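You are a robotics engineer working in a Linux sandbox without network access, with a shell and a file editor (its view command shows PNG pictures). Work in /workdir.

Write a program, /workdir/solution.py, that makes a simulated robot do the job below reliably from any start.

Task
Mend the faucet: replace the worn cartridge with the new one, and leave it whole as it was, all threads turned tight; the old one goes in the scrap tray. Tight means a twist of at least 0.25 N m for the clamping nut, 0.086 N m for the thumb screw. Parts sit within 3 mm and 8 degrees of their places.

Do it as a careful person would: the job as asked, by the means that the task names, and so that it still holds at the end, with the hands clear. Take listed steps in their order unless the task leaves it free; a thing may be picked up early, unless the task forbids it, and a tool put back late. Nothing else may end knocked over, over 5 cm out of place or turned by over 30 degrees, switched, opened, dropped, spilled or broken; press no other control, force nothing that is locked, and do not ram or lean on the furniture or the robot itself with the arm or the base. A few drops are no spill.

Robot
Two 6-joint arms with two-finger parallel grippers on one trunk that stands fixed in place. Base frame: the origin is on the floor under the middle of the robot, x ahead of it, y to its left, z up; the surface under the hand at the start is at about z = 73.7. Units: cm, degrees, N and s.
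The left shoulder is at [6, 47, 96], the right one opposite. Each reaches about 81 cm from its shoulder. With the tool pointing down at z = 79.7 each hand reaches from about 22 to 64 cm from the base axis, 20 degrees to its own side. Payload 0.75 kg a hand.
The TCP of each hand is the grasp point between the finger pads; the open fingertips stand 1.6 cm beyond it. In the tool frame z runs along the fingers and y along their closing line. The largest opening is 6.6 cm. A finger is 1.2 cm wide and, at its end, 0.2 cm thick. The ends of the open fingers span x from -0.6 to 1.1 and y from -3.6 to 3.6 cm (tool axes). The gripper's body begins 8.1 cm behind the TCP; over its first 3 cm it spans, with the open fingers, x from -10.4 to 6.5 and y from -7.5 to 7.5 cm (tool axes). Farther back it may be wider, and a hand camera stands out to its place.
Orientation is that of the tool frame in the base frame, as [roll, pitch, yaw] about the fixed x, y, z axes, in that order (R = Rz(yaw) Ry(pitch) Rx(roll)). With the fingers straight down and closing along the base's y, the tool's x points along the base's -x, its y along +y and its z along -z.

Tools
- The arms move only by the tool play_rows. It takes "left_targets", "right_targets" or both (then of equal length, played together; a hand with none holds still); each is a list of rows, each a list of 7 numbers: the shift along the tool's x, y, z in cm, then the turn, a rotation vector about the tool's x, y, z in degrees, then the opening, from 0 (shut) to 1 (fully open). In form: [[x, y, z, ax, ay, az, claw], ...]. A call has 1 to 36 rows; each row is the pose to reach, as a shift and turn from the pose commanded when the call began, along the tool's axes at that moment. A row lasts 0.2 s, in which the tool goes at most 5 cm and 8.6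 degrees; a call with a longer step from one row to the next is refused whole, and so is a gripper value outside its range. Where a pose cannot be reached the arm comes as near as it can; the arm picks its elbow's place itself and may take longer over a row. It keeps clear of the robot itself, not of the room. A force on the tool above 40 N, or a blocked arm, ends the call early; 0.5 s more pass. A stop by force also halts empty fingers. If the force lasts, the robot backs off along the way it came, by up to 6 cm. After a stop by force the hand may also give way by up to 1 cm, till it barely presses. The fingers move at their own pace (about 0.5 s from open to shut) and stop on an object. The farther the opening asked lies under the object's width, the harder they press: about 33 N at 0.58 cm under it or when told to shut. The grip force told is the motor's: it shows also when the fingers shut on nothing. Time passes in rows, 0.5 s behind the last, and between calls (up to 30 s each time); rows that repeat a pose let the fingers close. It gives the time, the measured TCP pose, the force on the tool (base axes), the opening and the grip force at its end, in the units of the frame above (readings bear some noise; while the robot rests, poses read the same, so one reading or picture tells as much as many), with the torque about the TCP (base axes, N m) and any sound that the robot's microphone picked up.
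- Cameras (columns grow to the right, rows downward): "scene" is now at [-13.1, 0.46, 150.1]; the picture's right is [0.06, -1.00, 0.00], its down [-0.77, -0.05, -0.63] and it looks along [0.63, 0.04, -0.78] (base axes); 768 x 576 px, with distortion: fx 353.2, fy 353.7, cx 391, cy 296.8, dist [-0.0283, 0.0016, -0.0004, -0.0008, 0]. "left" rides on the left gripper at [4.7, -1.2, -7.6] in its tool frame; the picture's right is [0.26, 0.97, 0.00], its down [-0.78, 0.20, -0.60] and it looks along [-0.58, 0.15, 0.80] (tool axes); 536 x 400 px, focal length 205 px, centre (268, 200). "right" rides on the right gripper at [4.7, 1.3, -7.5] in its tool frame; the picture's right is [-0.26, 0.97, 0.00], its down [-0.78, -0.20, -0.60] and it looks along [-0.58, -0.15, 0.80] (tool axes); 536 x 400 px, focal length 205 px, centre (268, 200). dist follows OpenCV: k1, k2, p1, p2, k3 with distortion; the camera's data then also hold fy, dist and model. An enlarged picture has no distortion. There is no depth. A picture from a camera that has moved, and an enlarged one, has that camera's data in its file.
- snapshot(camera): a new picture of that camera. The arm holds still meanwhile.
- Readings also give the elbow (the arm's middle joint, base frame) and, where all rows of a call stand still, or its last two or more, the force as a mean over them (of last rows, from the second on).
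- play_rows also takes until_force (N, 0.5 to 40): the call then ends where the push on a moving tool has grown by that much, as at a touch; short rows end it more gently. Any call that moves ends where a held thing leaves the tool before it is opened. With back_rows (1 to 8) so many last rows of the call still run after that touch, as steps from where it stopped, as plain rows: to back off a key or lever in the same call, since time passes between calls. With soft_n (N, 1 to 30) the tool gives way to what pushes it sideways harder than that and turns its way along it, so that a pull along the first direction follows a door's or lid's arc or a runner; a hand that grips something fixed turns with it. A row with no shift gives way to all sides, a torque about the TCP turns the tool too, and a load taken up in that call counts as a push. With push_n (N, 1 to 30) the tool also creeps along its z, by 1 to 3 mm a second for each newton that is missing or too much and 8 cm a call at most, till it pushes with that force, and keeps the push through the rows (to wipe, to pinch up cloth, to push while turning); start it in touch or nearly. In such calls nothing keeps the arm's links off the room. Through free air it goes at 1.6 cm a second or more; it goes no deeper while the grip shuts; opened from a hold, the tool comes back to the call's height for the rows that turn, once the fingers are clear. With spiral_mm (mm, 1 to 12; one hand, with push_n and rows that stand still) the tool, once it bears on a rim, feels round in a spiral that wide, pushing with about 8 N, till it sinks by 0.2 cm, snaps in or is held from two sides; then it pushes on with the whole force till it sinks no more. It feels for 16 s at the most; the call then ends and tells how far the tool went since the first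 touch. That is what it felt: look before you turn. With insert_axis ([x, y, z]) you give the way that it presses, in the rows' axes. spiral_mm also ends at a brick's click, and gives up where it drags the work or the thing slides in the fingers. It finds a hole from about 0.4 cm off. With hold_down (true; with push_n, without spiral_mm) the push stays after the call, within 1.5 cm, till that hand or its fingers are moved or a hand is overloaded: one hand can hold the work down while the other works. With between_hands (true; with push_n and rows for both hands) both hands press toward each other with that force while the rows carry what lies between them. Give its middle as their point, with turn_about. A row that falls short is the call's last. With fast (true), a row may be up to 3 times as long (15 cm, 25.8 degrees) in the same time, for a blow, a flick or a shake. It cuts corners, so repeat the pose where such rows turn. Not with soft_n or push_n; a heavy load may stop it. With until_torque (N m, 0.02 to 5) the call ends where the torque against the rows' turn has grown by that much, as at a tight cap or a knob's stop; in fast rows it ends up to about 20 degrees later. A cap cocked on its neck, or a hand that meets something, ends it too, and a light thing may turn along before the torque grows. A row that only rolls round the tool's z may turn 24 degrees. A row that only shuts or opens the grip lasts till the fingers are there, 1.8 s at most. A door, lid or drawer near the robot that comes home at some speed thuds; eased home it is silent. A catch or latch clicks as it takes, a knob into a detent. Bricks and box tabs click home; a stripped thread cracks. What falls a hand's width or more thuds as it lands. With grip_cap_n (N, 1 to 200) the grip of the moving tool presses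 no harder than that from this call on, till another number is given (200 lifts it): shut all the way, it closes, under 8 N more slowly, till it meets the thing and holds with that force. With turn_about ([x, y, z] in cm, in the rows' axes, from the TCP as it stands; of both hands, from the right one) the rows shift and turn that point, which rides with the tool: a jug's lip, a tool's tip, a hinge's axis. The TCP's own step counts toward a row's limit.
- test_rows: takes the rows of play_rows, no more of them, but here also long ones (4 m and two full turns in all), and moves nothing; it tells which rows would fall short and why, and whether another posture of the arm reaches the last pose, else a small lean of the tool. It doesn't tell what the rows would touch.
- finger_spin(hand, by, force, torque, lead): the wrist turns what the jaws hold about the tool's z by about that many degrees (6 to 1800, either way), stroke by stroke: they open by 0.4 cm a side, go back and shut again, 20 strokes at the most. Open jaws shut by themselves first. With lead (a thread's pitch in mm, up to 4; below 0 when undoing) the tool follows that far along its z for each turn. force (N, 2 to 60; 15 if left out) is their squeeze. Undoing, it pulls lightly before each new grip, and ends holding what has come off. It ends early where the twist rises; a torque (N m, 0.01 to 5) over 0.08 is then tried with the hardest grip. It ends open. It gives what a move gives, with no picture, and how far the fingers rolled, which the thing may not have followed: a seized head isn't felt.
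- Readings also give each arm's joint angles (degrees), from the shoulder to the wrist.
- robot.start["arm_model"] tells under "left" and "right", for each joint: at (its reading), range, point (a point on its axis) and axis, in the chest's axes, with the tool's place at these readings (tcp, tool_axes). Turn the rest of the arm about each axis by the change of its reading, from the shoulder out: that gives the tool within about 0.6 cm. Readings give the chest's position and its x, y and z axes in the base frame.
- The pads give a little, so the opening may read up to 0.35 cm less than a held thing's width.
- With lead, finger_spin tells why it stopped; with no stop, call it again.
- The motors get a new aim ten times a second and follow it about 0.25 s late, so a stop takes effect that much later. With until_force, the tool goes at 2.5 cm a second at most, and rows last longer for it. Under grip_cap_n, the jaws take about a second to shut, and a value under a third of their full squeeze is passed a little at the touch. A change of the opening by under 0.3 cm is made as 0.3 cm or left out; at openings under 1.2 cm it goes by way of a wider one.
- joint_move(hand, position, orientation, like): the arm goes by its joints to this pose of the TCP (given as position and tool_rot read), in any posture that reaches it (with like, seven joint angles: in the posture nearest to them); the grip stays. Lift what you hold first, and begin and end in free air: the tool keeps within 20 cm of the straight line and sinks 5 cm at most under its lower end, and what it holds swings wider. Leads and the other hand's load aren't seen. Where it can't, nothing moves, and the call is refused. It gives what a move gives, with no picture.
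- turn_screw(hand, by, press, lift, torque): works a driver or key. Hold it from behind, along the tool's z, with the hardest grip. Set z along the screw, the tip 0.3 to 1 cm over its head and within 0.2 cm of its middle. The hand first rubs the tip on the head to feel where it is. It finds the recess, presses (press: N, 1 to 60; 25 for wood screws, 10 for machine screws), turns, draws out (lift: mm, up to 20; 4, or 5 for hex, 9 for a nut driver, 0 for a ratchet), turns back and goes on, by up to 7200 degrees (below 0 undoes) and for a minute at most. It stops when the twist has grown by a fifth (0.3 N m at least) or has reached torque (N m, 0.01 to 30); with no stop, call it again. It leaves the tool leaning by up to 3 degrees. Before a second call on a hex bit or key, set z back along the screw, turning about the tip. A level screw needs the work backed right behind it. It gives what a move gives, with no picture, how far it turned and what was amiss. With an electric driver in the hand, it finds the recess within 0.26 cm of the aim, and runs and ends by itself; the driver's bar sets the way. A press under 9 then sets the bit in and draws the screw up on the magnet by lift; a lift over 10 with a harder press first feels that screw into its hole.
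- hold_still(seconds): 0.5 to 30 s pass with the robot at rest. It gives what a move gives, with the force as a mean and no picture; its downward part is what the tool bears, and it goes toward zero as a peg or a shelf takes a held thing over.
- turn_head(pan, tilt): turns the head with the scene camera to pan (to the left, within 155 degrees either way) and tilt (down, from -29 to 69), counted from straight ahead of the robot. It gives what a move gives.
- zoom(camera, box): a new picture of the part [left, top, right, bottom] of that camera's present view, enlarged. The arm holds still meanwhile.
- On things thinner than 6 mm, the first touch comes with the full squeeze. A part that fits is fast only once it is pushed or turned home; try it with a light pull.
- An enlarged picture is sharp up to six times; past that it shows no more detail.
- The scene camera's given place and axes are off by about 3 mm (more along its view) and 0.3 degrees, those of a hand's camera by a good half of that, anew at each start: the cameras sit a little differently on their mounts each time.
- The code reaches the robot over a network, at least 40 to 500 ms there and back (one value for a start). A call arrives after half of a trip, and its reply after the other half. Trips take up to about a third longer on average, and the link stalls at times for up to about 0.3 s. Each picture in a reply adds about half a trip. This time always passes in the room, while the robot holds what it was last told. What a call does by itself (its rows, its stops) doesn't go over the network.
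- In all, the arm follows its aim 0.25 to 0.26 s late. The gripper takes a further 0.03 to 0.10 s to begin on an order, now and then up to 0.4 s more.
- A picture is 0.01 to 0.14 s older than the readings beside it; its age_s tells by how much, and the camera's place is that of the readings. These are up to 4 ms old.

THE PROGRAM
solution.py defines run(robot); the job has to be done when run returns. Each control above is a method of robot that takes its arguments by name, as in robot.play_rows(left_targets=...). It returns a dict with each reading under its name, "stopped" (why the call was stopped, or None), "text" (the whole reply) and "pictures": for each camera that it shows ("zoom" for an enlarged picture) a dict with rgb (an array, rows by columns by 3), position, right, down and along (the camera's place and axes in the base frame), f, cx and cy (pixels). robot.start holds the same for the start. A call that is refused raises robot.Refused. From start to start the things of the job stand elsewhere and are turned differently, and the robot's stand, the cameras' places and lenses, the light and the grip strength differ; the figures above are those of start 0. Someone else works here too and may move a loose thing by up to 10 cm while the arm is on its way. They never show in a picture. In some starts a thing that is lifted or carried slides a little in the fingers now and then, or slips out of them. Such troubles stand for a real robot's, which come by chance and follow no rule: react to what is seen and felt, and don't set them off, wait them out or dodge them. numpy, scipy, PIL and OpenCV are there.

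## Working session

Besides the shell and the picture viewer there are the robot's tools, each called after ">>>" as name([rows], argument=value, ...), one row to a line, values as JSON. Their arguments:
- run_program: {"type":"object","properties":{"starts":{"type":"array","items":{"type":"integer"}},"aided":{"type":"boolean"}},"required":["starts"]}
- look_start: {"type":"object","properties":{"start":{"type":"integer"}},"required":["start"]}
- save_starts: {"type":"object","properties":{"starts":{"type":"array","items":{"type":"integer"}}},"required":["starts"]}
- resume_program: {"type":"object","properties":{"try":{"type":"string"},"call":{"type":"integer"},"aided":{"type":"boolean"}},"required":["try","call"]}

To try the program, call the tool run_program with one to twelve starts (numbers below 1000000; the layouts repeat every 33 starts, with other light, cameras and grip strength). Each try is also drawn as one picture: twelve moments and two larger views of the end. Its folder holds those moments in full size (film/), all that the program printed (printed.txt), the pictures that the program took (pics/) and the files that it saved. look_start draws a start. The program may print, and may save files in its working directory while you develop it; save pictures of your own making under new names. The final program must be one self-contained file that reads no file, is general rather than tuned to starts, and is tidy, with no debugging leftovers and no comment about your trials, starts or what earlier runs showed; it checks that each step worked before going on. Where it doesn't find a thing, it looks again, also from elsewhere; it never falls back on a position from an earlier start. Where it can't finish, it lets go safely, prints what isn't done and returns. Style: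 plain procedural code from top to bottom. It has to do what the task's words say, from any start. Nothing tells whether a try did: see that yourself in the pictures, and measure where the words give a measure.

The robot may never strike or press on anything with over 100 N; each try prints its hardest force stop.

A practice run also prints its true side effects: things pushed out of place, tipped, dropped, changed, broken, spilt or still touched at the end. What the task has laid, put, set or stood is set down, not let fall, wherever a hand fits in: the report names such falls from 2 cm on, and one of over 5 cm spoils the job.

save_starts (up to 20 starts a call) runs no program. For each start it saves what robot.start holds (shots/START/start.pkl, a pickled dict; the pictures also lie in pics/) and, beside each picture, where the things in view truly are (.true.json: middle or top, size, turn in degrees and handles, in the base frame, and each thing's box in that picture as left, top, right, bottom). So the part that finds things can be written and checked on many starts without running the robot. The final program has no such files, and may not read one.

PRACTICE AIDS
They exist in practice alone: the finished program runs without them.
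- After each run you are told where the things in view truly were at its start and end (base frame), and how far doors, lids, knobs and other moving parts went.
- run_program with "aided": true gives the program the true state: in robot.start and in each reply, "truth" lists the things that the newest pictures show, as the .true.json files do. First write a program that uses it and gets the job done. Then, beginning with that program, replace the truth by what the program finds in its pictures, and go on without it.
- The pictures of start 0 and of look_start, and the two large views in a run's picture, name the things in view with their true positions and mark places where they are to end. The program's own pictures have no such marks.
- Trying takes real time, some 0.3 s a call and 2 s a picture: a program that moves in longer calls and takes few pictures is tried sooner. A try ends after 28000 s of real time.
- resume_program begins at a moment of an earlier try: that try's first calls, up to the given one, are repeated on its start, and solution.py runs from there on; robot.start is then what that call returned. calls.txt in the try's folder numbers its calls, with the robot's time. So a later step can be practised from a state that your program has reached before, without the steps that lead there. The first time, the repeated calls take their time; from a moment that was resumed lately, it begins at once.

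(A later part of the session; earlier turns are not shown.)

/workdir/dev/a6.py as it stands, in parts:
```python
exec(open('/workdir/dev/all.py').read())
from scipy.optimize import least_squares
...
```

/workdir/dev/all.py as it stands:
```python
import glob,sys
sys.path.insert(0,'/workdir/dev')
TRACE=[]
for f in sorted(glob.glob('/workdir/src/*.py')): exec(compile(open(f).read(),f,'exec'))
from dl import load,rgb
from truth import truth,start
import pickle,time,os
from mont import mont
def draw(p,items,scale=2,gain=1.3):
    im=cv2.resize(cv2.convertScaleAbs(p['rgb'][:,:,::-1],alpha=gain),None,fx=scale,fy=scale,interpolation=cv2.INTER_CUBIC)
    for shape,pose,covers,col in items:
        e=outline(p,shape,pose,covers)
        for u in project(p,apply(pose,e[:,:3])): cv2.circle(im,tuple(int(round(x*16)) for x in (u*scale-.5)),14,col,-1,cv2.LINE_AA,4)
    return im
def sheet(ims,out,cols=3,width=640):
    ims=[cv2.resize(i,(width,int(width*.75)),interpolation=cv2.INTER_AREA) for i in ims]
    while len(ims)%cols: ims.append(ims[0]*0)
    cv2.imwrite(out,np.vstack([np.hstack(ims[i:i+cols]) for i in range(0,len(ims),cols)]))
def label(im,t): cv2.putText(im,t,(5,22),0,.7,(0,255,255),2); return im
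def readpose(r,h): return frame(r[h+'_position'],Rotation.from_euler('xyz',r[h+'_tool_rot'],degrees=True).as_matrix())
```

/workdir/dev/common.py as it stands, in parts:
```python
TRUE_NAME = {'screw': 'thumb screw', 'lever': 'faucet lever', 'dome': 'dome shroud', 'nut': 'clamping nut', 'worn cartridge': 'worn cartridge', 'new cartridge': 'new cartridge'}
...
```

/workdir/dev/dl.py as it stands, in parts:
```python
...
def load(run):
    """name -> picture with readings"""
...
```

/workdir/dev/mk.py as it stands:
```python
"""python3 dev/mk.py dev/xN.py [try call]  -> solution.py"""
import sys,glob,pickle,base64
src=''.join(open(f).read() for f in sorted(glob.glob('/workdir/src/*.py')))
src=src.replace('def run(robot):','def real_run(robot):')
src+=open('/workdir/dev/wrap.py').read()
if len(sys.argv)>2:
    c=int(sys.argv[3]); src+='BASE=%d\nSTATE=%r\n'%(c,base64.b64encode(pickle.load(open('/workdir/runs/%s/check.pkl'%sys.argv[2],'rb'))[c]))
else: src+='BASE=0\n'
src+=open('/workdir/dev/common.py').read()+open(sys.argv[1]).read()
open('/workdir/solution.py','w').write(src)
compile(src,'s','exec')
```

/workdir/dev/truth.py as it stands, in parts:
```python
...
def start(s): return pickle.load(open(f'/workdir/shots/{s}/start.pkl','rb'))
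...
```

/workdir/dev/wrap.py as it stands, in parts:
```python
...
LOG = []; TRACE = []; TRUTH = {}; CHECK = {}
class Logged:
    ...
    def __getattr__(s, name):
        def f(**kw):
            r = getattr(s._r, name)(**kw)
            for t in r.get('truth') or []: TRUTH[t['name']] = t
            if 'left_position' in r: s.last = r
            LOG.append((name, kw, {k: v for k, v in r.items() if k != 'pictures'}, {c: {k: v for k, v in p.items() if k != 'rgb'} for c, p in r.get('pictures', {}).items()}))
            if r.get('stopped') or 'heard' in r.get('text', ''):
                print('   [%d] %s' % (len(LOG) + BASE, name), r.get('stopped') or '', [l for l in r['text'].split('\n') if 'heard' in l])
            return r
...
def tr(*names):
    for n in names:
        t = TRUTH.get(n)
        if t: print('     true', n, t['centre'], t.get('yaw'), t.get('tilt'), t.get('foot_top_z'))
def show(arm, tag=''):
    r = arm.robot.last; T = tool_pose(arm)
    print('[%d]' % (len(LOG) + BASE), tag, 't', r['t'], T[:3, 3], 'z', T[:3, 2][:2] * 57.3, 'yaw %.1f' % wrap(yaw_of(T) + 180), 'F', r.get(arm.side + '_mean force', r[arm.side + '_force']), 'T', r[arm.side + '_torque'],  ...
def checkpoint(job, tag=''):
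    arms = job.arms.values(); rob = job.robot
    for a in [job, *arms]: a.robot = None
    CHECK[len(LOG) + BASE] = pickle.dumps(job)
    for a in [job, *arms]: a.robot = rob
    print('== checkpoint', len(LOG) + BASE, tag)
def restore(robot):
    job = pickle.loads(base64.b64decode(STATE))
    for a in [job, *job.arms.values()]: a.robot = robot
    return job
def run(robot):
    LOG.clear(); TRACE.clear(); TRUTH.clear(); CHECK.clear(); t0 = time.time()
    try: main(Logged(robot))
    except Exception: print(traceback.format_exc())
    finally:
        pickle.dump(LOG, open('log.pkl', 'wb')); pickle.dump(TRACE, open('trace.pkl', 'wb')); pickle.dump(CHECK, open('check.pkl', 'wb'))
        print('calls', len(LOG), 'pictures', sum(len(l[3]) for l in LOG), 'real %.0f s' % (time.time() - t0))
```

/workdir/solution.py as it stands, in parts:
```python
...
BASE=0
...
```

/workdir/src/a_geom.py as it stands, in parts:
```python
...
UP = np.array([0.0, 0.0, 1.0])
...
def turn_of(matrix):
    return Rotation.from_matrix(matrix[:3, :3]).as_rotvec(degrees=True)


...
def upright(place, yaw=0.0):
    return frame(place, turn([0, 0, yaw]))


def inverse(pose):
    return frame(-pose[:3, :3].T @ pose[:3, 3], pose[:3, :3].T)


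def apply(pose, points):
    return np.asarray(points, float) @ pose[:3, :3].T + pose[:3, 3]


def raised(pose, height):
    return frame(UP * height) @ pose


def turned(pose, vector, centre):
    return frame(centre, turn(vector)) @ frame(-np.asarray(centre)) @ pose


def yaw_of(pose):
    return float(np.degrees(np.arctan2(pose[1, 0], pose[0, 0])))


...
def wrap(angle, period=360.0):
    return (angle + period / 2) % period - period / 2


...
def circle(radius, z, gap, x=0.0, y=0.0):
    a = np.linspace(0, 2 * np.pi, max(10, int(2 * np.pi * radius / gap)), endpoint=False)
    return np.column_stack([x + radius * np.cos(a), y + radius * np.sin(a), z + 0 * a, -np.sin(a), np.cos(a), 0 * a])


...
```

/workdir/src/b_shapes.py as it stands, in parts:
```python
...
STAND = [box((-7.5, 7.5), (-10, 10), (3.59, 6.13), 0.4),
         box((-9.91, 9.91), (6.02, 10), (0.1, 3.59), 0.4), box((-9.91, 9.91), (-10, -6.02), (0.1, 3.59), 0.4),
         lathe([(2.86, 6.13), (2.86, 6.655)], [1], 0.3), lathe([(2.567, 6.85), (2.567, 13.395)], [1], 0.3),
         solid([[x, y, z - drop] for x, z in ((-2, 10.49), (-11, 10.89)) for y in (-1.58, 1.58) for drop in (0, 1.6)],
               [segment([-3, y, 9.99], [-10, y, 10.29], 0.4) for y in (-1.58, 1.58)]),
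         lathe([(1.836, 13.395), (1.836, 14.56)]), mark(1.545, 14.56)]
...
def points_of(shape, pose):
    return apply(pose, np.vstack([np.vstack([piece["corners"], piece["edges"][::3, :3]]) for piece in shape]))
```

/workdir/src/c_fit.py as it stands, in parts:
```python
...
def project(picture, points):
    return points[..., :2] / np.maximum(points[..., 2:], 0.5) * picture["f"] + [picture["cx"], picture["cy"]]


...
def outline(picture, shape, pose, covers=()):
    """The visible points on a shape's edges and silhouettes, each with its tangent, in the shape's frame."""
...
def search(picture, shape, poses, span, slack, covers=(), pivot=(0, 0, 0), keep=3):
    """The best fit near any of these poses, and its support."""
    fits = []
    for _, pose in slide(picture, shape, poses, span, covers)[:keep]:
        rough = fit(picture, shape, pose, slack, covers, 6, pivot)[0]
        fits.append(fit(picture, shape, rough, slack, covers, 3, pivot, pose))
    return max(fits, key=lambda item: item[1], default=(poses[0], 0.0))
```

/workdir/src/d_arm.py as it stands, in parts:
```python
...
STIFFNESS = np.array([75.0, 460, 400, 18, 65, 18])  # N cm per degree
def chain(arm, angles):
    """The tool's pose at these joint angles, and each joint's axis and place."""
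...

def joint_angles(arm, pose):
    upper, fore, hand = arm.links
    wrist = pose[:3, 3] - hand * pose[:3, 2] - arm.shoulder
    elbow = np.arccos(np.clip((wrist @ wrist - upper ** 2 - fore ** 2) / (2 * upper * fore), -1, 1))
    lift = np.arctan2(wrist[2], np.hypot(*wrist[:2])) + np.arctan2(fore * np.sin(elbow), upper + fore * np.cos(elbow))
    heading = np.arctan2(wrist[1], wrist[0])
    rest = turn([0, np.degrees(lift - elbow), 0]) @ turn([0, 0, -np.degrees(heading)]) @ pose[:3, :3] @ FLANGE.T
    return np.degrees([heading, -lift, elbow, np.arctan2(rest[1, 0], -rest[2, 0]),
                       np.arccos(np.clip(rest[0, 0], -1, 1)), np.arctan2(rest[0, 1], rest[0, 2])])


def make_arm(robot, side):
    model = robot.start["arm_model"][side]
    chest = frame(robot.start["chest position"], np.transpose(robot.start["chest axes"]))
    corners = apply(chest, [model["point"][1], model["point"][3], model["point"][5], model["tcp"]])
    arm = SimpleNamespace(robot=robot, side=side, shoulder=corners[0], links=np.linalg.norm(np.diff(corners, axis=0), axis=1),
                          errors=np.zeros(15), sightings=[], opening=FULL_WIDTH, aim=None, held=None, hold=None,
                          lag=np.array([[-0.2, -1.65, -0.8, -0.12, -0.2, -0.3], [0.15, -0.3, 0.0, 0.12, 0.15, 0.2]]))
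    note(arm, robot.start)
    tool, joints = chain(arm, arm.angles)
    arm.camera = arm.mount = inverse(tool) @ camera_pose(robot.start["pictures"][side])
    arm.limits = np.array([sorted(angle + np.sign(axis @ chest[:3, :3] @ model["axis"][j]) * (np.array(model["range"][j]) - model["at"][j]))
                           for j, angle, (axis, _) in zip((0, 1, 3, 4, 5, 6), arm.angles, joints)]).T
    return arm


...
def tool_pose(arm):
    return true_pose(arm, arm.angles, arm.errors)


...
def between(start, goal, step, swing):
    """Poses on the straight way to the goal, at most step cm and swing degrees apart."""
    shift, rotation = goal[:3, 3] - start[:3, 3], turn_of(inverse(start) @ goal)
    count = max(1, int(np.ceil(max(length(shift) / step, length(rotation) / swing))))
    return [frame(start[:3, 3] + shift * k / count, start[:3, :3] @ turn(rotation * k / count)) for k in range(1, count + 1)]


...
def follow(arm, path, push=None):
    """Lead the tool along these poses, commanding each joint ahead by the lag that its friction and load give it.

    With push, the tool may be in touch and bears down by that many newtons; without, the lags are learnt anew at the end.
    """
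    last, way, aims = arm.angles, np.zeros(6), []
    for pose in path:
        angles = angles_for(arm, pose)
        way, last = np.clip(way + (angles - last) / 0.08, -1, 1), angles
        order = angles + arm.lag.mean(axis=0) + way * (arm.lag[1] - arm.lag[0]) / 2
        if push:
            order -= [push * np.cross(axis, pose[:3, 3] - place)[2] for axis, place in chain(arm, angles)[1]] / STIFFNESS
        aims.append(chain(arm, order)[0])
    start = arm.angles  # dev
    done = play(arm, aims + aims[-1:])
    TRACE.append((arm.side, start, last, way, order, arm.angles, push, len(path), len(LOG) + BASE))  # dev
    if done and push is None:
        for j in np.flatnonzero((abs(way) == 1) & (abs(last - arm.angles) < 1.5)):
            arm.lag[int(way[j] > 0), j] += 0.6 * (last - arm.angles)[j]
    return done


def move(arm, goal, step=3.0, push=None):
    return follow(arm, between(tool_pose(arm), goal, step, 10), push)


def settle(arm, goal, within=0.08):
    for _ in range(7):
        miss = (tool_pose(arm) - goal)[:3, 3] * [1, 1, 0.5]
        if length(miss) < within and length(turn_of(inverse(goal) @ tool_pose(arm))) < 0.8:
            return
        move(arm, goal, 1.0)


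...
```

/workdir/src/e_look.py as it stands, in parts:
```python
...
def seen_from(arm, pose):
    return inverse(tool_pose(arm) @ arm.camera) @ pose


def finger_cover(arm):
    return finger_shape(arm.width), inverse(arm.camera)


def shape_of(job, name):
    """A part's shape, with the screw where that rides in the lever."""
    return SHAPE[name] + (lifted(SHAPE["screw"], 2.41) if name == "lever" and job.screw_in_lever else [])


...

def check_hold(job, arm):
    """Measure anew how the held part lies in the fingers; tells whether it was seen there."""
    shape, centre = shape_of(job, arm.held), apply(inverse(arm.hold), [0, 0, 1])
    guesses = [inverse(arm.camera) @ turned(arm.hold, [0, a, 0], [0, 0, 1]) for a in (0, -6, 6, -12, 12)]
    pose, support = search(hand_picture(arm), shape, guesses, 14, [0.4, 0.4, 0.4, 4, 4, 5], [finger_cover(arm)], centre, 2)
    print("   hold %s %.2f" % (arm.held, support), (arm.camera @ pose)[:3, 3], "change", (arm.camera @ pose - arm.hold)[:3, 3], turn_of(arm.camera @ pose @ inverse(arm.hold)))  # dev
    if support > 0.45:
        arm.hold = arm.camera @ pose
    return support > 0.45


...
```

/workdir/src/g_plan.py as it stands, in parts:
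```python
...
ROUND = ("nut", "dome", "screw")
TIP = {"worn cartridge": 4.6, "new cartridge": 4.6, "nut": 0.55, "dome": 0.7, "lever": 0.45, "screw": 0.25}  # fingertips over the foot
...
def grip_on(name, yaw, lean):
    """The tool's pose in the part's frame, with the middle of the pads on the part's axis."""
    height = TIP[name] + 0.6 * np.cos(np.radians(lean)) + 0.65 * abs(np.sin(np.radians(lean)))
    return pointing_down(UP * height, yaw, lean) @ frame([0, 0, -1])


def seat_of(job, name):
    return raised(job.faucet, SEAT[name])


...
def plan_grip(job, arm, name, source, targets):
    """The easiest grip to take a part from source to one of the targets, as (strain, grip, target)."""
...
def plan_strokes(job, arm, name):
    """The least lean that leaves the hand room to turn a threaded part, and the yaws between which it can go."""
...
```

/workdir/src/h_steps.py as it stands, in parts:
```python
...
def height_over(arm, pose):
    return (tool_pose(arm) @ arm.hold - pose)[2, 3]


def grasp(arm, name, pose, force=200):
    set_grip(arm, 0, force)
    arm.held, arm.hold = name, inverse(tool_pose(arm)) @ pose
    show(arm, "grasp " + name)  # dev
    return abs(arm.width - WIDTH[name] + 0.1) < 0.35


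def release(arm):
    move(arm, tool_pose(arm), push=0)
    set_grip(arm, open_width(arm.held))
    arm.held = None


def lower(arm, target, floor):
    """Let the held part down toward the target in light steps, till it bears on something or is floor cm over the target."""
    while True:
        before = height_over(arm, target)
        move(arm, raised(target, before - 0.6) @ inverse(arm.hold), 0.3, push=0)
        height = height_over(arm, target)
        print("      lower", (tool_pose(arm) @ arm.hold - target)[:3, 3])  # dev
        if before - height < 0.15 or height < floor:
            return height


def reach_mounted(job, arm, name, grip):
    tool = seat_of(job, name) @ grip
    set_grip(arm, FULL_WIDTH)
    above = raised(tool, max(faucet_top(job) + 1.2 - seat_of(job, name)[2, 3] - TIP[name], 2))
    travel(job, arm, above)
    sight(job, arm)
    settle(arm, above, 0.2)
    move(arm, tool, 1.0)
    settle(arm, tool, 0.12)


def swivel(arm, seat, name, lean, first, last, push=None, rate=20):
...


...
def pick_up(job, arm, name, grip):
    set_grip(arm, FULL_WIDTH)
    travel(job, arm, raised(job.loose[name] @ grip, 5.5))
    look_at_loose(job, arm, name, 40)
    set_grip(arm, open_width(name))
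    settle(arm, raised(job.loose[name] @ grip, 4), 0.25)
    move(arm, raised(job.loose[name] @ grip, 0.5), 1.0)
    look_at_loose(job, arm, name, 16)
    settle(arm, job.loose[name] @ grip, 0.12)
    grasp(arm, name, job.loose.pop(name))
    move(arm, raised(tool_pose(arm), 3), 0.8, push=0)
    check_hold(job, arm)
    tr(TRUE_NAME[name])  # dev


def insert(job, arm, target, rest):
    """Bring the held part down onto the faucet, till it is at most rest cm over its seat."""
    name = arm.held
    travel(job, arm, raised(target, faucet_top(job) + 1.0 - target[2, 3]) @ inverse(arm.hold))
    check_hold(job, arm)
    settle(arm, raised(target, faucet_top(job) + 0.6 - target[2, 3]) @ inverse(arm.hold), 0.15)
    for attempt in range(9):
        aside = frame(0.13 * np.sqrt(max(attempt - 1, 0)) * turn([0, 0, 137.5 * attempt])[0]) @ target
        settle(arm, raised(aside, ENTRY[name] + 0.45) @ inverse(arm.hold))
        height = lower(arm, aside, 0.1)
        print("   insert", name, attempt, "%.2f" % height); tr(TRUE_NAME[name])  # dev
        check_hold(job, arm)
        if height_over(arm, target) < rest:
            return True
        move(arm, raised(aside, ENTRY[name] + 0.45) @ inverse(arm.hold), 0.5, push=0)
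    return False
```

View /workdir/tmp/a.png

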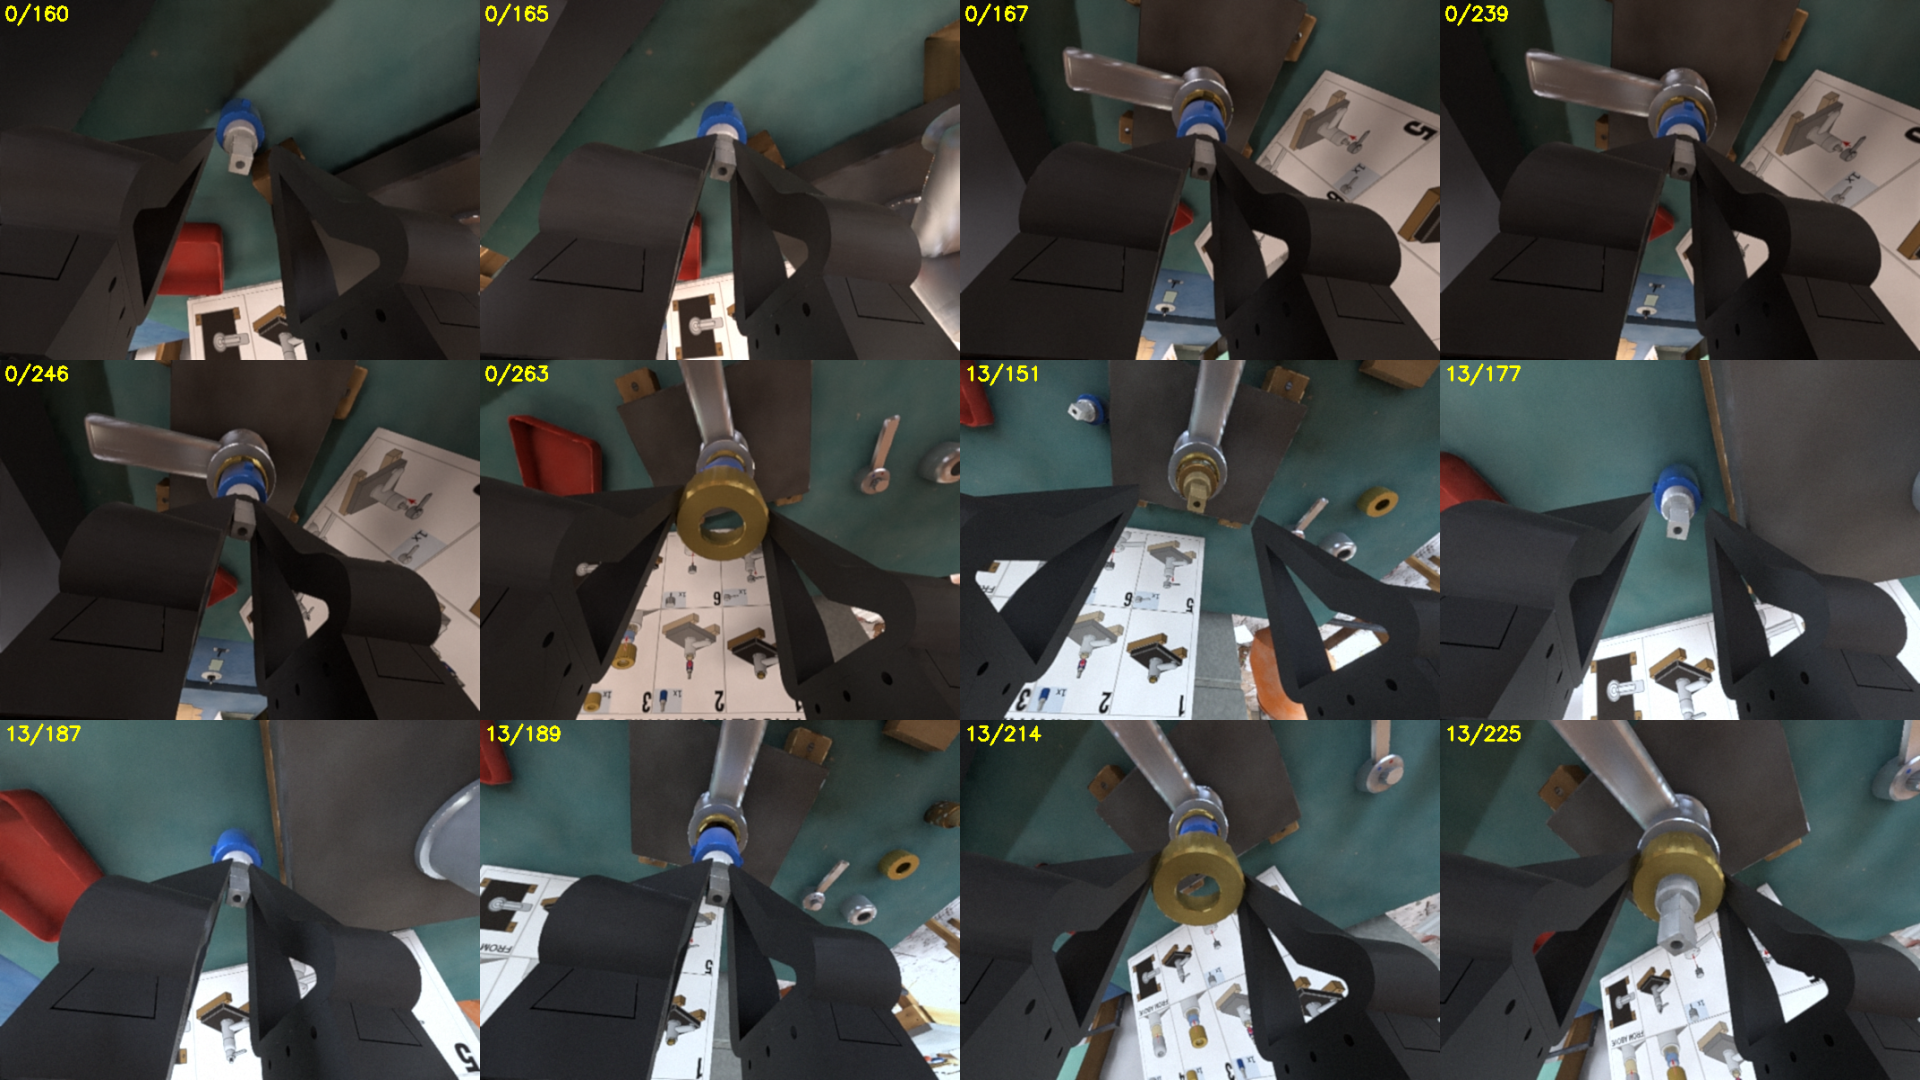

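```bash
cd /workdir && python3 - <<'E'
import re
s=open('src/e_look.py').read()
a=s.index('def check_hold'); 
s=s[:a]+'''def close_up(robot, camera, view, points, margin):
    """An enlarged picture of these points, given in the frame of a camera whose whole picture is like view."""
    pixels, size = project(view, points), np.array(view["rgb"].shape[1::-1])
    half = size * np.clip(((np.ptp(pixels, axis=0) + 2 * margin) / size).max(), 1 / 6, 1) / 2
    middle = np.clip((pixels.min(axis=0) + pixels.max(axis=0)) / 2, half, size - half)
    return robot.zoom(camera=camera, box=np.round(np.r_[middle - half, middle + half]).astype(int).tolist())["pictures"]["zoom"]


def hand_close_up(arm, shape, pose, margin):
    return close_up(arm.robot, arm.side, arm.view, points_of(shape, pose), margin)


def check_hold(job, arm):
    """Measure anew how the held part lies in the fingers; tells whether it was seen there."""
    shape, centre = shape_of(job, arm.held), apply(inverse(arm.hold), [0, 0, 1])
    guesses = [inverse(arm.camera) @ turned(arm.hold, [0, a, 0], [0, 0, 1]) for a in (0, -6, 6, -12, 12)]
    slack = np.sqrt(np.square([[0.3, 0.15, 0.3], [1.5, 5, 3]]) @ arm.hold[:3, :3] ** 2).ravel()
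    covers = [finger_cover(arm), (STAND, seen_from(arm, job.faucet))]
    picture = hand_close_up(arm, shape, guesses[0], 35)
    pose, support = search(picture, shape, guesses, 24, slack, covers, centre)
    print("   hold %s %.2f" % (arm.held, support), (arm.camera @ pose)[:3, 3], "change", (arm.camera @ pose - arm.hold)[:3, 3], turn_of(arm.camera @ pose @ inverse(arm.hold)))  # dev
    keep(picture, shape, pose, covers, "hold %.2f" % support)  # dev
    if support > 0.4:
        arm.hold = arm.camera @ pose
    return support > 0.4


def look_at_loose(job, arm, name, span):
    """Measure anew where a part stands on the table; tells whether it was seen near its known place."""
    turns = (0, -10, 10) if name not in ROUND else (0,)
    shape, guesses = shape_of(job, name), [seen_from(arm, job.loose[name] @ upright(0, a)) for a in turns]
    picture = hand_close_up(arm, shape, guesses[0], 40)
    pose, support = search(picture, shape, guesses, span, [1, 1, 0.5, 1.5, 1.5, 10], [finger_cover(arm)], (0, 0, TIP[name] + 1), 2)
    keep(picture, shape, pose, [finger_cover(arm)], "loose %.2f" % support)  # dev
    pose = tool_pose(arm) @ arm.camera @ pose
    print("   loose %s %.2f" % (name, support), pose[:3, 3], "change", (pose - job.loose[name])[:3, 3], turn_of(pose @ inverse(job.loose[name])))  # dev
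    if support > 0.4:
        job.loose[name] = upright(apply(pose, UP * (TIP[name] + 1)) - UP * (TIP[name] + 1), yaw_of(pose))
    return support > 0.4
'''
open('src/e_look.py','w').write(s)
s=open('src/d_arm.py').read()
s=s.replace("held=None, hold=None,\n","held=None, hold=None,\n                          view=robot.start[\"pictures\"][side],\n")
s=s.replace('''            order -= [push * np.cross(axis, pose[:3, 3] - place)[2] for axis, place in chain(arm, angles)[1]] / STIFFNESS
''','''            order -= push * leverage(arm, angles) / STIFFNESS
''')
s=s.replace('''def joint_angles(''','''def leverage(arm, angles):
    """How far the tool rises for a radian of each joint."""
    tool, joints = chain(arm, angles)
    return np.array([np.cross(axis, tool[:3, 3] - place)[2] for axis, place in joints])


def joint_angles(''')
open('src/d_arm.py','w').write(s)
s=open('src/h_steps.py').read()
s=s.replace("look_at_loose(job, arm, name, 40)","look_at_loose(job, arm, name, 70)").replace("look_at_loose(job, arm, name, 16)","look_at_loose(job, arm, name, 30)")
a=s.index('def lower'); b=s.index('def reach_mounted')
s=s[:a]+'''def light_step(arm):
    """How far past a touch the hand may be sent down for it to bear on with some 6 N."""
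    return float(np.clip(6 * np.radians(leverage(arm, arm.angles) ** 2 / STIFFNESS).sum(), 0.25, 0.7))


def work_down(arm, target, twist, push=0):
    """Let the held part down by one step toward the target, twisting it to and fro; gives how far it sank."""
    before = height_over(arm, target)
    goal = raised(target, before - light_step(arm))
    path = between(tool_pose(arm), goal @ inverse(arm.hold), 0.3, 5)
    if twist:
        path += [goal @ upright(0, twist * a) @ inverse(arm.hold) for a in (0.6, 1, 0.4, -0.4, -1, -0.4, 0.4, 0.7, 0, -0.5, 0)]
    follow(arm, path, push)
    print("      down", twist, push, (tool_pose(arm) @ arm.hold - target)[:3, 3], TRUTH.get(TRUE_NAME[arm.held], {}).get("centre"))  # dev
    return before - height_over(arm, target)


def lower(arm, target, floor, twist=0):
    """Let the held part down till it bears on something or is only floor cm over the target."""
    while height_over(arm, target) > floor:
        if work_down(arm, target, 0) < 0.3 * light_step(arm) and (not twist or work_down(arm, target, twist) < 0.12):
            break


'''+s[b:]
s=s.replace("height = lower(arm, aside, 0.1)","lower(arm, aside, rest - 0.15, 10 if name in ROUND else 6)\n        height = height_over(arm, target)")
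open('src/h_steps.py','w').write(s)
s=open('dev/wrap.py').read()
s=s.replace("def checkpoint(",'''FITS = []
def keep(p, shape, pose, covers, tag):
    e = outline(p, shape, pose, covers)
    FITS.append((len(LOG), tag, project(p, apply(pose, e[:, :3])).astype(np.float32), pose))
def checkpoint(''').replace("CHECK.clear();","CHECK.clear(); FITS.clear();").replace("pickle.dump(TRACE,","pickle.dump(FITS, open('fits.pkl', 'wb')); pickle.dump(TRACE,")
s=s.replace("    CHECK[len(LOG) + BASE] = pickle.dumps(job)\n","    views = [a.view for a in arms]\n    for a in arms: a.view = None\n    CHECK[len(LOG) + BASE] = pickle.dumps(job)\n    for a, v in zip(arms, views): a.view = v\n")
s=s.replace("    return job\n","    for a in job.arms.values(): a.view = dict(rgb=np.zeros((400, 536, 3)), f=205, cx=268, cy=200)\n    return job\n")
s=s.replace("r.get('stopped') or '', [l","(r.get('stopped') or '')[:90], [l")
open('dev/wrap.py','w').write(s)
E
cat > dev/fits.py <<'E'
"""python3 dev/fits.py run [filter] [first] [count] -> tmp/a.png"""
exec(open('/workdir/dev/all.py').read())
run=sys.argv[1]; P={p['call']:p for p in load(run).values()}; ims=[]
import re
Fs=[f for f in pickle.load(open(f'/workdir/runs/{run}/fits.pkl','rb')) if re.search(sys.argv[2] if len(sys.argv)>2 else '','%d %s'%f[:2])]
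a=int(sys.argv[3]) if len(sys.argv)>3 else 0; n=int(sys.argv[4]) if len(sys.argv)>4 else 12
for c,tag,U,pose in Fs[a:][:n]:
    c=max(k for k in P if k<=c)
    im=cv2.convertScaleAbs(cv2.imread(P[c]['file']),alpha=1.3); im=cv2.resize(im,None,fx=2,fy=2)
    for u in U: cv2.circle(im,tuple(int(round(x*16)) for x in (u*2-.5)),22,(0,255,0),-1,cv2.LINE_AA,4)
    cv2.putText(im,'%d %s'%(c,tag),(5,40),0,1.4,(0,255,255),3); ims.append(im)
print(len(Fs)); sheet(ims,'/workdir/tmp/a.png',min(4,len(ims)),440 if len(ims)>3 else 600)
E
cat > dev/x6.py <<'E'
def main(robot):
    job = restore(robot); L = job.arms['left']
    name = 'new cartridge'; target = seat_of(job, name)
    insert(job, L, target, 1.3)
    for push in (0, 0, 3, 6, 10, 14, 18, 22):
        work_down(L, target, 5, push); show(L); tr(name)
        if height_over(L, target) < 0.1: break
    check_hold(job, L); release(L); job.mounted.append(name); tr(name)
    name = 'nut'
    lean, low, high = plan_strokes(job, L, name)
    c, grip, target = plan_grip(job, L, name, job.loose[name], [seat_of(job, name) @ upright(0, a) for a in range(0, 360, 45)])
    pick_up(job, L, name, grip)
    insert(job, L, target, 0.7); release(L)
    seat = raised(seat_of(job, name), .5)
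    move(L, seat @ grip_on(name, high, lean)); settle(L, seat @ grip_on(name, high, lean), .15)
    checkpoint(job, 'nut on')
    for i in range(9):
        grasp(L, name, seat, 8)
        seat = raised(seat_of(job, name), max(0, .5 - .075 * (i + 1)))
        swivel(L, seat, name, lean, high, low, 3, 15); show(L, 'in %d' % i); tr('clamping nut', 'new cartridge')
        release(L); swivel(L, seat, name, lean, low, high); settle(L, seat @ grip_on(name, high, lean), .15)
    checkpoint(job, 'nut snug')
    y = high
    for f in (5, 8, 12, 16, 22, 200):
        grasp(L, name, seat, f)
        for k in range(3):
            swivel(L, seat, name, lean, y, y - (2, 4, 12)[k], 0, 3); y -= (2, 4, 12)[k]; show(L, 'tight %d' % f)
        tr('clamping nut'); release(L)
E
python3 dev/mk.py dev/x6.py 022_start13 187
```

```text
(no output)
```

>>> resume_program(try="022_start13", call=187, aided=true)

```text
start 13: the program ran to its end; ended at 667 s after 128 calls; force stops 0; side effects: none; picture: runs/023_start13/film.png
truly, at the start (base frame, cm): new cartridge middle [36.1, 0.1, 76.8], turned -124.0 degrees; faucet lever middle [34.6, 13.5, 92.2], turned -94.0 degrees; dome shroud middle [37.9, 13.3, 88.6], turned -94.0 degrees; thumb screw middle [37.9, 13.3, 93.2], turned -94.0 degrees; scrap top [33.8, -18.5, 73.9], turned -4.0 degrees; scrap tray middle [33.8, -18.5, 74.9], turned -4.0 degrees; drilled block middle [24.2, 34.2, 74.6], turned -94.0 degrees; leaflet middle [63.7, -3.2, 86.7], turned -88.0 degrees
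truly, at the end (base frame, cm): new cartridge middle [37.8, 13.3, 89.4], turned -92.0 degrees; faucet lever middle [46.2, 33.7, 75.0], turned -94.0 degrees; clamping nut middle [37.9, 13.3, 88.4], turned -12.0 degrees; dome shroud middle [50.1, 43.5, 75.2], turned -2.0 degrees; thumb screw middle [49.5, 33.5, 76.0], turned -100.0 degrees; worn cartridge middle [32.2, 44.5, 76.8], turned -94.0 degrees; scrap top [33.8, -18.5, 73.9], turned -4.0 degrees; drilled block middle [24.2, 34.2, 74.6], turned -94.0 degrees; leaflet middle [63.7, -3.2, 86.7], turned -88.0 degrees; scrap tray middle [33.8, -18.5, 74.9], turned -4.0 degrees; dehumidifier switch middle [41.4, -48.1, 72.7], turned to -0.0 degrees (shut 0.0, open 50.0)
truly, parts that move: dehumidifier switch turns from 0 (shut) to 50 (open) degrees: -0 at the start, -0 to -0 on the way, -0 at the end
aw 20.4 F [-4.0, 0.5, 0.4] T [-0.3, -0.18, 0.19] w 4.37 5.8
[289] tight 8 t 617.8 [36.96 13.08 89.3 ] z [-1.39  0.58] yaw 9.0 F [-6.3, 2.9, 0.6] T [0.05, 0.14, 0.37] w 4.21 6.8
     true clamping nut [37.9, 13.3, 88.4] -5.0 0 [87.1, 89.7]
[292] grasp nut t 623.9 [36.9  13.12 89.3 ] z [-1.52  0.76] yaw 9.1 F [-0.51, 0.71, -1.84] T [-0.32, -0.18, 0.01] w 4.15 10.0
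[293] tight 12 t 626.0 [36.86 13.14 89.31] z [-1.39  0.55] yaw 6.9 F [0.9, -6.3, -0.4] T [0.37, 0.33, 0.38] w 4.12 10.1
[294] tight 12 t 628.1 [36.73 13.19 89.28] z [-1.65  0.9 ] yaw 3.0 F [-23.6, 19.7, 6.5] T [-0.12, -0.15, 0.46] w 4.04 9.9
[295] tight 12 t 630.2 [36.82 13.41 89.07] z [-1.85  1.32] yaw -8.0 F [-16.5, 12.9, 4.8] T [0.09, 0.0, 0.56] w 4.09 11.7
     true clamping nut [37.9, 13.3, 88.4] -5.0 0 [87.1, 89.7]
[298] grasp nut t 635.7 [36.8  13.45 89.07] z [-1.94  1.44] yaw -7.9 F [-1.74, 2.35, -1.3] T [-0.14, 0.01, -0.03] w 4.09 15.0
[299] tight 16 t 637.2 [36.95 13.46 89.07] z [-1.64  1.42] yaw -11.3 F [-7.3, 5.8, -1.3] T [0.35, 0.36, 0.3] w 4.12 15.1
[300] tight 16 t 638.8 [36.97 13.48 89.06] z [-1.61  1.43] yaw -13.5 F [-6.9, 3.9, -0.7] T [-0.18, -0.13, 0.54] w 4.14 15.1
[301] tight 16 t 640.9 [37.07 13.65 89.06] z [-1.74  1.38] yaw -25.8 F [-12.7, 9.3, -4.1] T [-0.08, -0.37, 0.48] w 4.19 14.6
     true clamping nut [37.9, 13.3, 88.4] -6.0 0 [87.1, 89.7]
[304] grasp nut t 646.5 [37.05 13.7  89.08] z [-1.89  1.56] yaw -25.6 F [-1.17, 0.77, -0.97] T [0.0, -0.11, 0.03] w 4.15 19.0
[305] tight 22 t 648.0 [37.06 13.7  89.07] z [-1.86  1.47] yaw -26.8 F [-7.9, 6.2, -4.1] T [-0.02, 0.02, 0.65] w 4.15 18.4
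[306] tight 22 t 650.1 [37.   13.83 89.09] z [-2.03  1.72] yaw -31.0 F [-4.6, 1.8, 0.2] T [0.37, 0.21, 0.59] w 4.06 19.0
[307] tight 22 t 652.7 [36.98 14.12 89.08] z [-2.4   1.92] yaw -40.9 F [-10.7, 7.3, 0.9] T [-0.02, -0.46, 0.91] w 3.96 19.0
     true clamping nut [37.9, 13.3, 88.4] -10.0 0 [87.1, 89.7]
[310] grasp nut t 658.0 [36.9  14.17 89.12] z [-2.56  2.05] yaw -40.8 F [-1.26, 0.63, -0.53] T [0.1, -0.24, 0.0] w 3.93 33.1
[311] tight 200 t 659.5 [36.95 14.21 89.09] z [-2.39  2.22] yaw -43.3 F [-25.5, 26.1, 11.2] T [-0.21, -0.41, 0.83] w 3.9 32.1
[312] tight 200 t 661.1 [37.11 14.17 89.06] z [-2.2   1.92] yaw -49.1 F [-20.0, 19.7, 8.5] T [0.49, 0.18, 0.58] w 3.96 33.4
[313] tight 200 t 663.3 [37.25 14.43 89.05] z [-2.2   2.33] yaw -59.4 F [-21.3, 22.8, 6.4] T [-0.2, -0.31, 0.78] w 3.83 29.4
     true clamping nut [37.9, 13.3, 88.4] -12.0 0 [87.1, 89.7]
calls 128 pictures 8 real 268 s
```

```bash
cd /workdir && grep -v "grasp nut" runs/023*/printed.txt | cut -c1-170 | head -90; python3 dev/fits.py 023_start13 '' 0 4
```

```text
   hold new cartridge 0.58 [-0.22 -0.07  6.1 ] change [-0.14 -0.08 -0.  ] [ 0.44 -0.69  2.94]
      down 0 0 [ 0.03 -0.01  1.7 ] [37.9, 13.3, 91.1]
      down 0 0 [ 0.06 -0.02  0.98] [37.9, 13.3, 90.4]
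   insert new cartridge 0 0.98
     true new cartridge [37.9, 13.3, 90.4] -91.0 0 [87.1, 93.7]
   hold new cartridge 0.53 [-0.22 -0.04  6.13] change [0.   0.02 0.03] [-0.02  0.32  0.73]
      down 5 0 [ 0.15 -0.13  0.45] [37.9, 13.2, 89.9]
[197]  t 412.2 [37.83 13.23 92.67] z [-0.02 -0.12] yaw -0.9 F [6.0, -6.0, 13.6] T [0.36, 0.26, -0.06] w 0.92 32.7
     true new cartridge [37.9, 13.2, 89.9] -90.0 0 [86.6, 93.2]
      down 5 0 [ 0.22 -0.13  0.32] [37.9, 13.2, 89.8]
[198]  t 416.4 [37.89 13.26 92.54] z [ 0.08 -0.32] yaw -0.7 F [-4.9, 7.0, 10.0] T [-0.11, 0.04, -0.05] w 0.89 33.3
     true new cartridge [37.9, 13.2, 89.8] -90.0 1 [86.5, 93.1]
      down 5 3 [ 0.07 -0.04  0.04] [37.9, 13.3, 89.5]
[199]  t 420.4 [37.79 13.29 92.26] z [-0.31  0.09] yaw -0.8 F [2.1, -3.3, 11.7] T [0.35, 0.17, -0.1] w 0.89 33.2
     true new cartridge [37.9, 13.3, 89.5] -91.0 0 [86.2, 92.9]
   hold new cartridge 0.52 [-0.14  0.    6.11] change [ 0.08  0.05 -0.02] [-0.58  0.49 -0.11]
     true new cartridge [37.9, 13.3, 89.5] -91.0 0 [86.2, 92.9]
   loose nut 0.67 [40.27 44.29 73.61] change [-0.04  0.04  0.14] [0.37 0.11 0.06]
   loose nut 0.68 [40.26 44.25 73.53] change [-0.02 -0.02 -0.08] [ 0.26  0.01 -0.55]
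   hold nut 0.67 [-0.07  0.01  2.3 ] change [-0.01  0.01  0.02] [-0.68  0.08  0.12]
     true clamping nut [40.4, 44.1, 78.2] 39.0 1 [76.9, 79.5]
   hold nut 0.62 [-0.06  0.01  2.31] change [0.01 0.   0.01] [0.13 0.18 0.01]
      down 0 0 [-0.04 -0.02  1.75] [37.9, 13.3, 90.1]
      down 0 0 [-0.   -0.    0.95] [37.9, 13.3, 89.3]
      down 0 0 [-0.01  0.04  0.47] [37.9, 13.3, 88.9]
   insert nut 0 0.47
     true clamping nut [37.9, 13.3, 88.9] -5.0 0 [87.6, 90.1]
   hold nut 0.55 [-0.08  0.01  2.28] change [-0.02  0.01 -0.03] [-0.4  -0.44  0.01]
== checkpoint 227 nut on
[229] in 0 t 478.6 [37.89 13.29 89.75] z [ 0.01 -0.07] yaw -136.0 F [2.7, -2.5, -2.2] T [-0.12, 0.0, 0.07] w 4.42 7.4
     true clamping nut [37.9, 13.3, 88.8] 176.0 0 [87.5, 90.0]
     true new cartridge [37.9, 13.3, 89.5] -91.0 0 [86.2, 92.9]
[234] in 1 t 491.3 [37.96 13.35 89.37] z [-0.11 -0.08] yaw -136.2 F [-3.1, 4.3, 1.7] T [-0.02, -0.06, 0.03] w 4.39 9.5
     true clamping nut [37.9, 13.3, 88.7] 1.0 0 [87.4, 90.0]
     true new cartridge [37.9, 13.3, 89.5] -91.0 0 [86.2, 92.9]
[241] in 2 t 507.2 [37.87 13.3  89.56] z [ 0.17 -0.23] yaw -136.3 F [6.6, -8.1, 0.5] T [0.28, 0.15, 0.04] w 4.39 6.2
     true clamping nut [37.9, 13.3, 88.6] -179.0 0 [87.4, 89.9]
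     true new cartridge [37.9, 13.3, 89.5] -91.0 0 [86.2, 92.9]
[246] in 3 t 520.0 [37.93 13.34 89.48] z [ 0.02 -0.21] yaw -135.8 F [8.5, -9.6, -2.5] T [0.1, 0.02, 0.08] w 4.42 5.7
     true clamping nut [37.9, 13.3, 88.6] 3.0 0 [87.3, 89.8]
     true new cartridge [37.8, 13.3, 89.5] -91.0 0 [86.2, 92.8]
[251] in 4 t 532.9 [37.98 13.41 89.33] z [-0.06 -0.13] yaw -135.5 F [-0.9, -0.2, 4.1] T [0.1, 0.34, 0.19] w 4.42 6.1
     true clamping nut [37.9, 13.3, 88.5] -176.0 0 [87.2, 89.7]
     true new cartridge [37.8, 13.3, 89.4] -91.0 0 [86.1, 92.7]
[256] in 5 t 546.0 [37.91 13.3  89.32] z [-0.12 -0.06] yaw -135.9 F [4.2, -5.5, 7.0] T [0.14, 0.24, 0.14] w 4.47 7.6
     true clamping nut [37.9, 13.3, 88.4] 6.0 0 [87.1, 89.7]
     true new cartridge [37.8, 13.3, 89.4] -92.0 0 [86.1, 92.7]
[262] in 6 t 560.1 [38.36 13.74 89.  ] z [-0.13  0.51] yaw -134.9 F [2.0, -1.1, 0.9] T [0.27, 0.27, 0.23] w 4.39 5.2
     true clamping nut [37.9, 13.3, 88.4] -1.0 0 [87.1, 89.7]
     true new cartridge [37.8, 13.3, 89.4] -92.0 0 [86.1, 92.7]
[268] in 7 t 574.4 [38.09 13.47 89.4 ] z [ 0.02 -0.06] yaw -135.5 F [6.6, -6.7, -6.1] T [0.22, 0.34, 0.12] w 4.42 7.9
     true clamping nut [37.9, 13.3, 88.4] -5.0 0 [87.1, 89.7]
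     true new cartridge [37.8, 13.3, 89.4] -92.0 0 [86.1, 92.7]
[273] in 8 t 587.7 [38.53 13.99 89.15] z [ 0.18 -0.08] yaw -135.3 F [-0.3, 2.6, -0.3] T [0.39, 0.15, 0.09] w 4.21 6.6
     true clamping nut [37.9, 13.3, 88.4] -5.0 0 [87.1, 89.7]
     true new cartridge [37.8, 13.3, 89.4] -92.0 0 [86.1, 92.7]
== checkpoint 279 nut snug
[281] tight 5 t 602.8 [37.75 13.16 89.16] z [-0.12 -0.05] yaw 41.8 F [8.4, -10.3, -7.5] T [0.02, 0.12, 0.1] w 4.41 5.0
[282] tight 5 t 604.5 [37.78 13.21 89.25] z [-0.13 -0.15] yaw 37.8 F [2.1, -3.7, -10.4] T [0.0, -0.1, 0.08] w 4.41 4.4
[283] tight 5 t 606.5 [37.58 13.16 89.3 ] z [-0.43  0.07] yaw 26.1 F [-5.9, 3.6, -8.6] T [-0.33, -0.31, 0.11] w 4.42 5.8
     true clamping nut [37.9, 13.3, 88.4] -5.0 0 [87.1, 89.7]
[287] tight 8 t 614.1 [37.49 13.12 89.33] z [-0.5   0.08] yaw 24.3 F [-3.6, 2.7, -2.7] T [-0.35, -0.17, 0.15] w 4.39 6.0
[288] tight 8 t 615.8 [37.35 13.08 89.31] z [-0.67  0.2 ] yaw 20.4 F [-4.0, 0.5, 0.4] T [-0.3, -0.18, 0.19] w 4.37 5.8
[289] tight 8 t 617.8 [36.96 13.08 89.3 ] z [-1.39  0.58] yaw 9.0 F [-6.3, 2.9, 0.6] T [0.05, 0.14, 0.37] w 4.21 6.8
     true clamping nut [37.9, 13.3, 88.4] -5.0 0 [87.1, 89.7]
[293] tight 12 t 626.0 [36.86 13.14 89.31] z [-1.39  0.55] yaw 6.9 F [0.9, -6.3, -0.4] T [0.37, 0.33, 0.38] w 4.12 10.1
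[294] tight 12 t 628.1 [36.73 13.19 89.28] z [-1.65  0.9 ] yaw 3.0 F [-23.6, 19.7, 6.5] T [-0.12, -0.15, 0.46] w 4.04 9.9
[295] tight 12 t 630.2 [36.82 13.41 89.07] z [-1.85  1.32] yaw -8.0 F [-16.5, 12.9, 4.8] T [0.09, 0.0, 0.56] w 4.09 11.7
     true clamping nut [37.9, 13.3, 88.4] -5.0 0 [87.1, 89.7]
[299] tight 16 t 637.2 [36.95 13.46 89.07] z [-1.64  1.42] yaw -11.3 F [-7.3, 5.8, -1.3] T [0.35, 0.36, 0.3] w 4.12 15.1
[300] tight 16 t 638.8 [36.97 13.48 89.06] z [-1.61  1.43] yaw -13.5 F [-6.9, 3.9, -0.7] T [-0.18, -0.13, 0.54] w 4.14 15.1
[301] tight 16 t 640.9 [37.07 13.65 89.06] z [-1.74  1.38] yaw -25.8 F [-12.7, 9.3, -4.1] T [-0.08, -0.37, 0.48] w 4.19 14.6
     true clamping nut [37.9, 13.3, 88.4] -6.0 0 [87.1, 89.7]
[305] tight 22 t 648.0 [37.06 13.7  89.07] z [-1.86  1.47] yaw -26.8 F [-7.9, 6.2, -4.1] T [-0.02, 0.02, 0.65] w 4.15 18.4
[306] tight 22 t 650.1 [37.   13.83 89.09] z [-2.03  1.72] yaw -31.0 F [-4.6, 1.8, 0.2] T [0.37, 0.21, 0.59] w 4.06 19.0
[307] tight 22 t 652.7 [36.98 14.12 89.08] z [-2.4   1.92] yaw -40.9 F [-10.7, 7.3, 0.9] T [-0.02, -0.46, 0.91] w 3.96 19.0
     true clamping nut [37.9, 13.3, 88.4] -10.0 0 [87.1, 89.7]
[311] tight 200 t 659.5 [36.95 14.21 89.09] z [-2.39  2.22] yaw -43.3 F [-25.5, 26.1, 11.2] T [-0.21, -0.41, 0.83] w 3.9 32.1
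[312] tight 200 t 661.1 [37.11 14.17 89.06] z [-2.2   1.92] yaw -49.1 F [-20.0, 19.7, 8.5] T [0.49, 0.18, 0.58] w 3.96 33.4
[313] tight 200 t 663.3 [37.25 14.43 89.05] z [-2.2   2.33] yaw -59.4 F [-21.3, 22.8, 6.4] T [-0.2, -0.31, 0.78] w 3.83 29.4
     true clamping nut [37.9, 13.3, 88.4] -12.0 0 [87.1, 89.7]
calls 128 pictures 8 real 268 s
8
```

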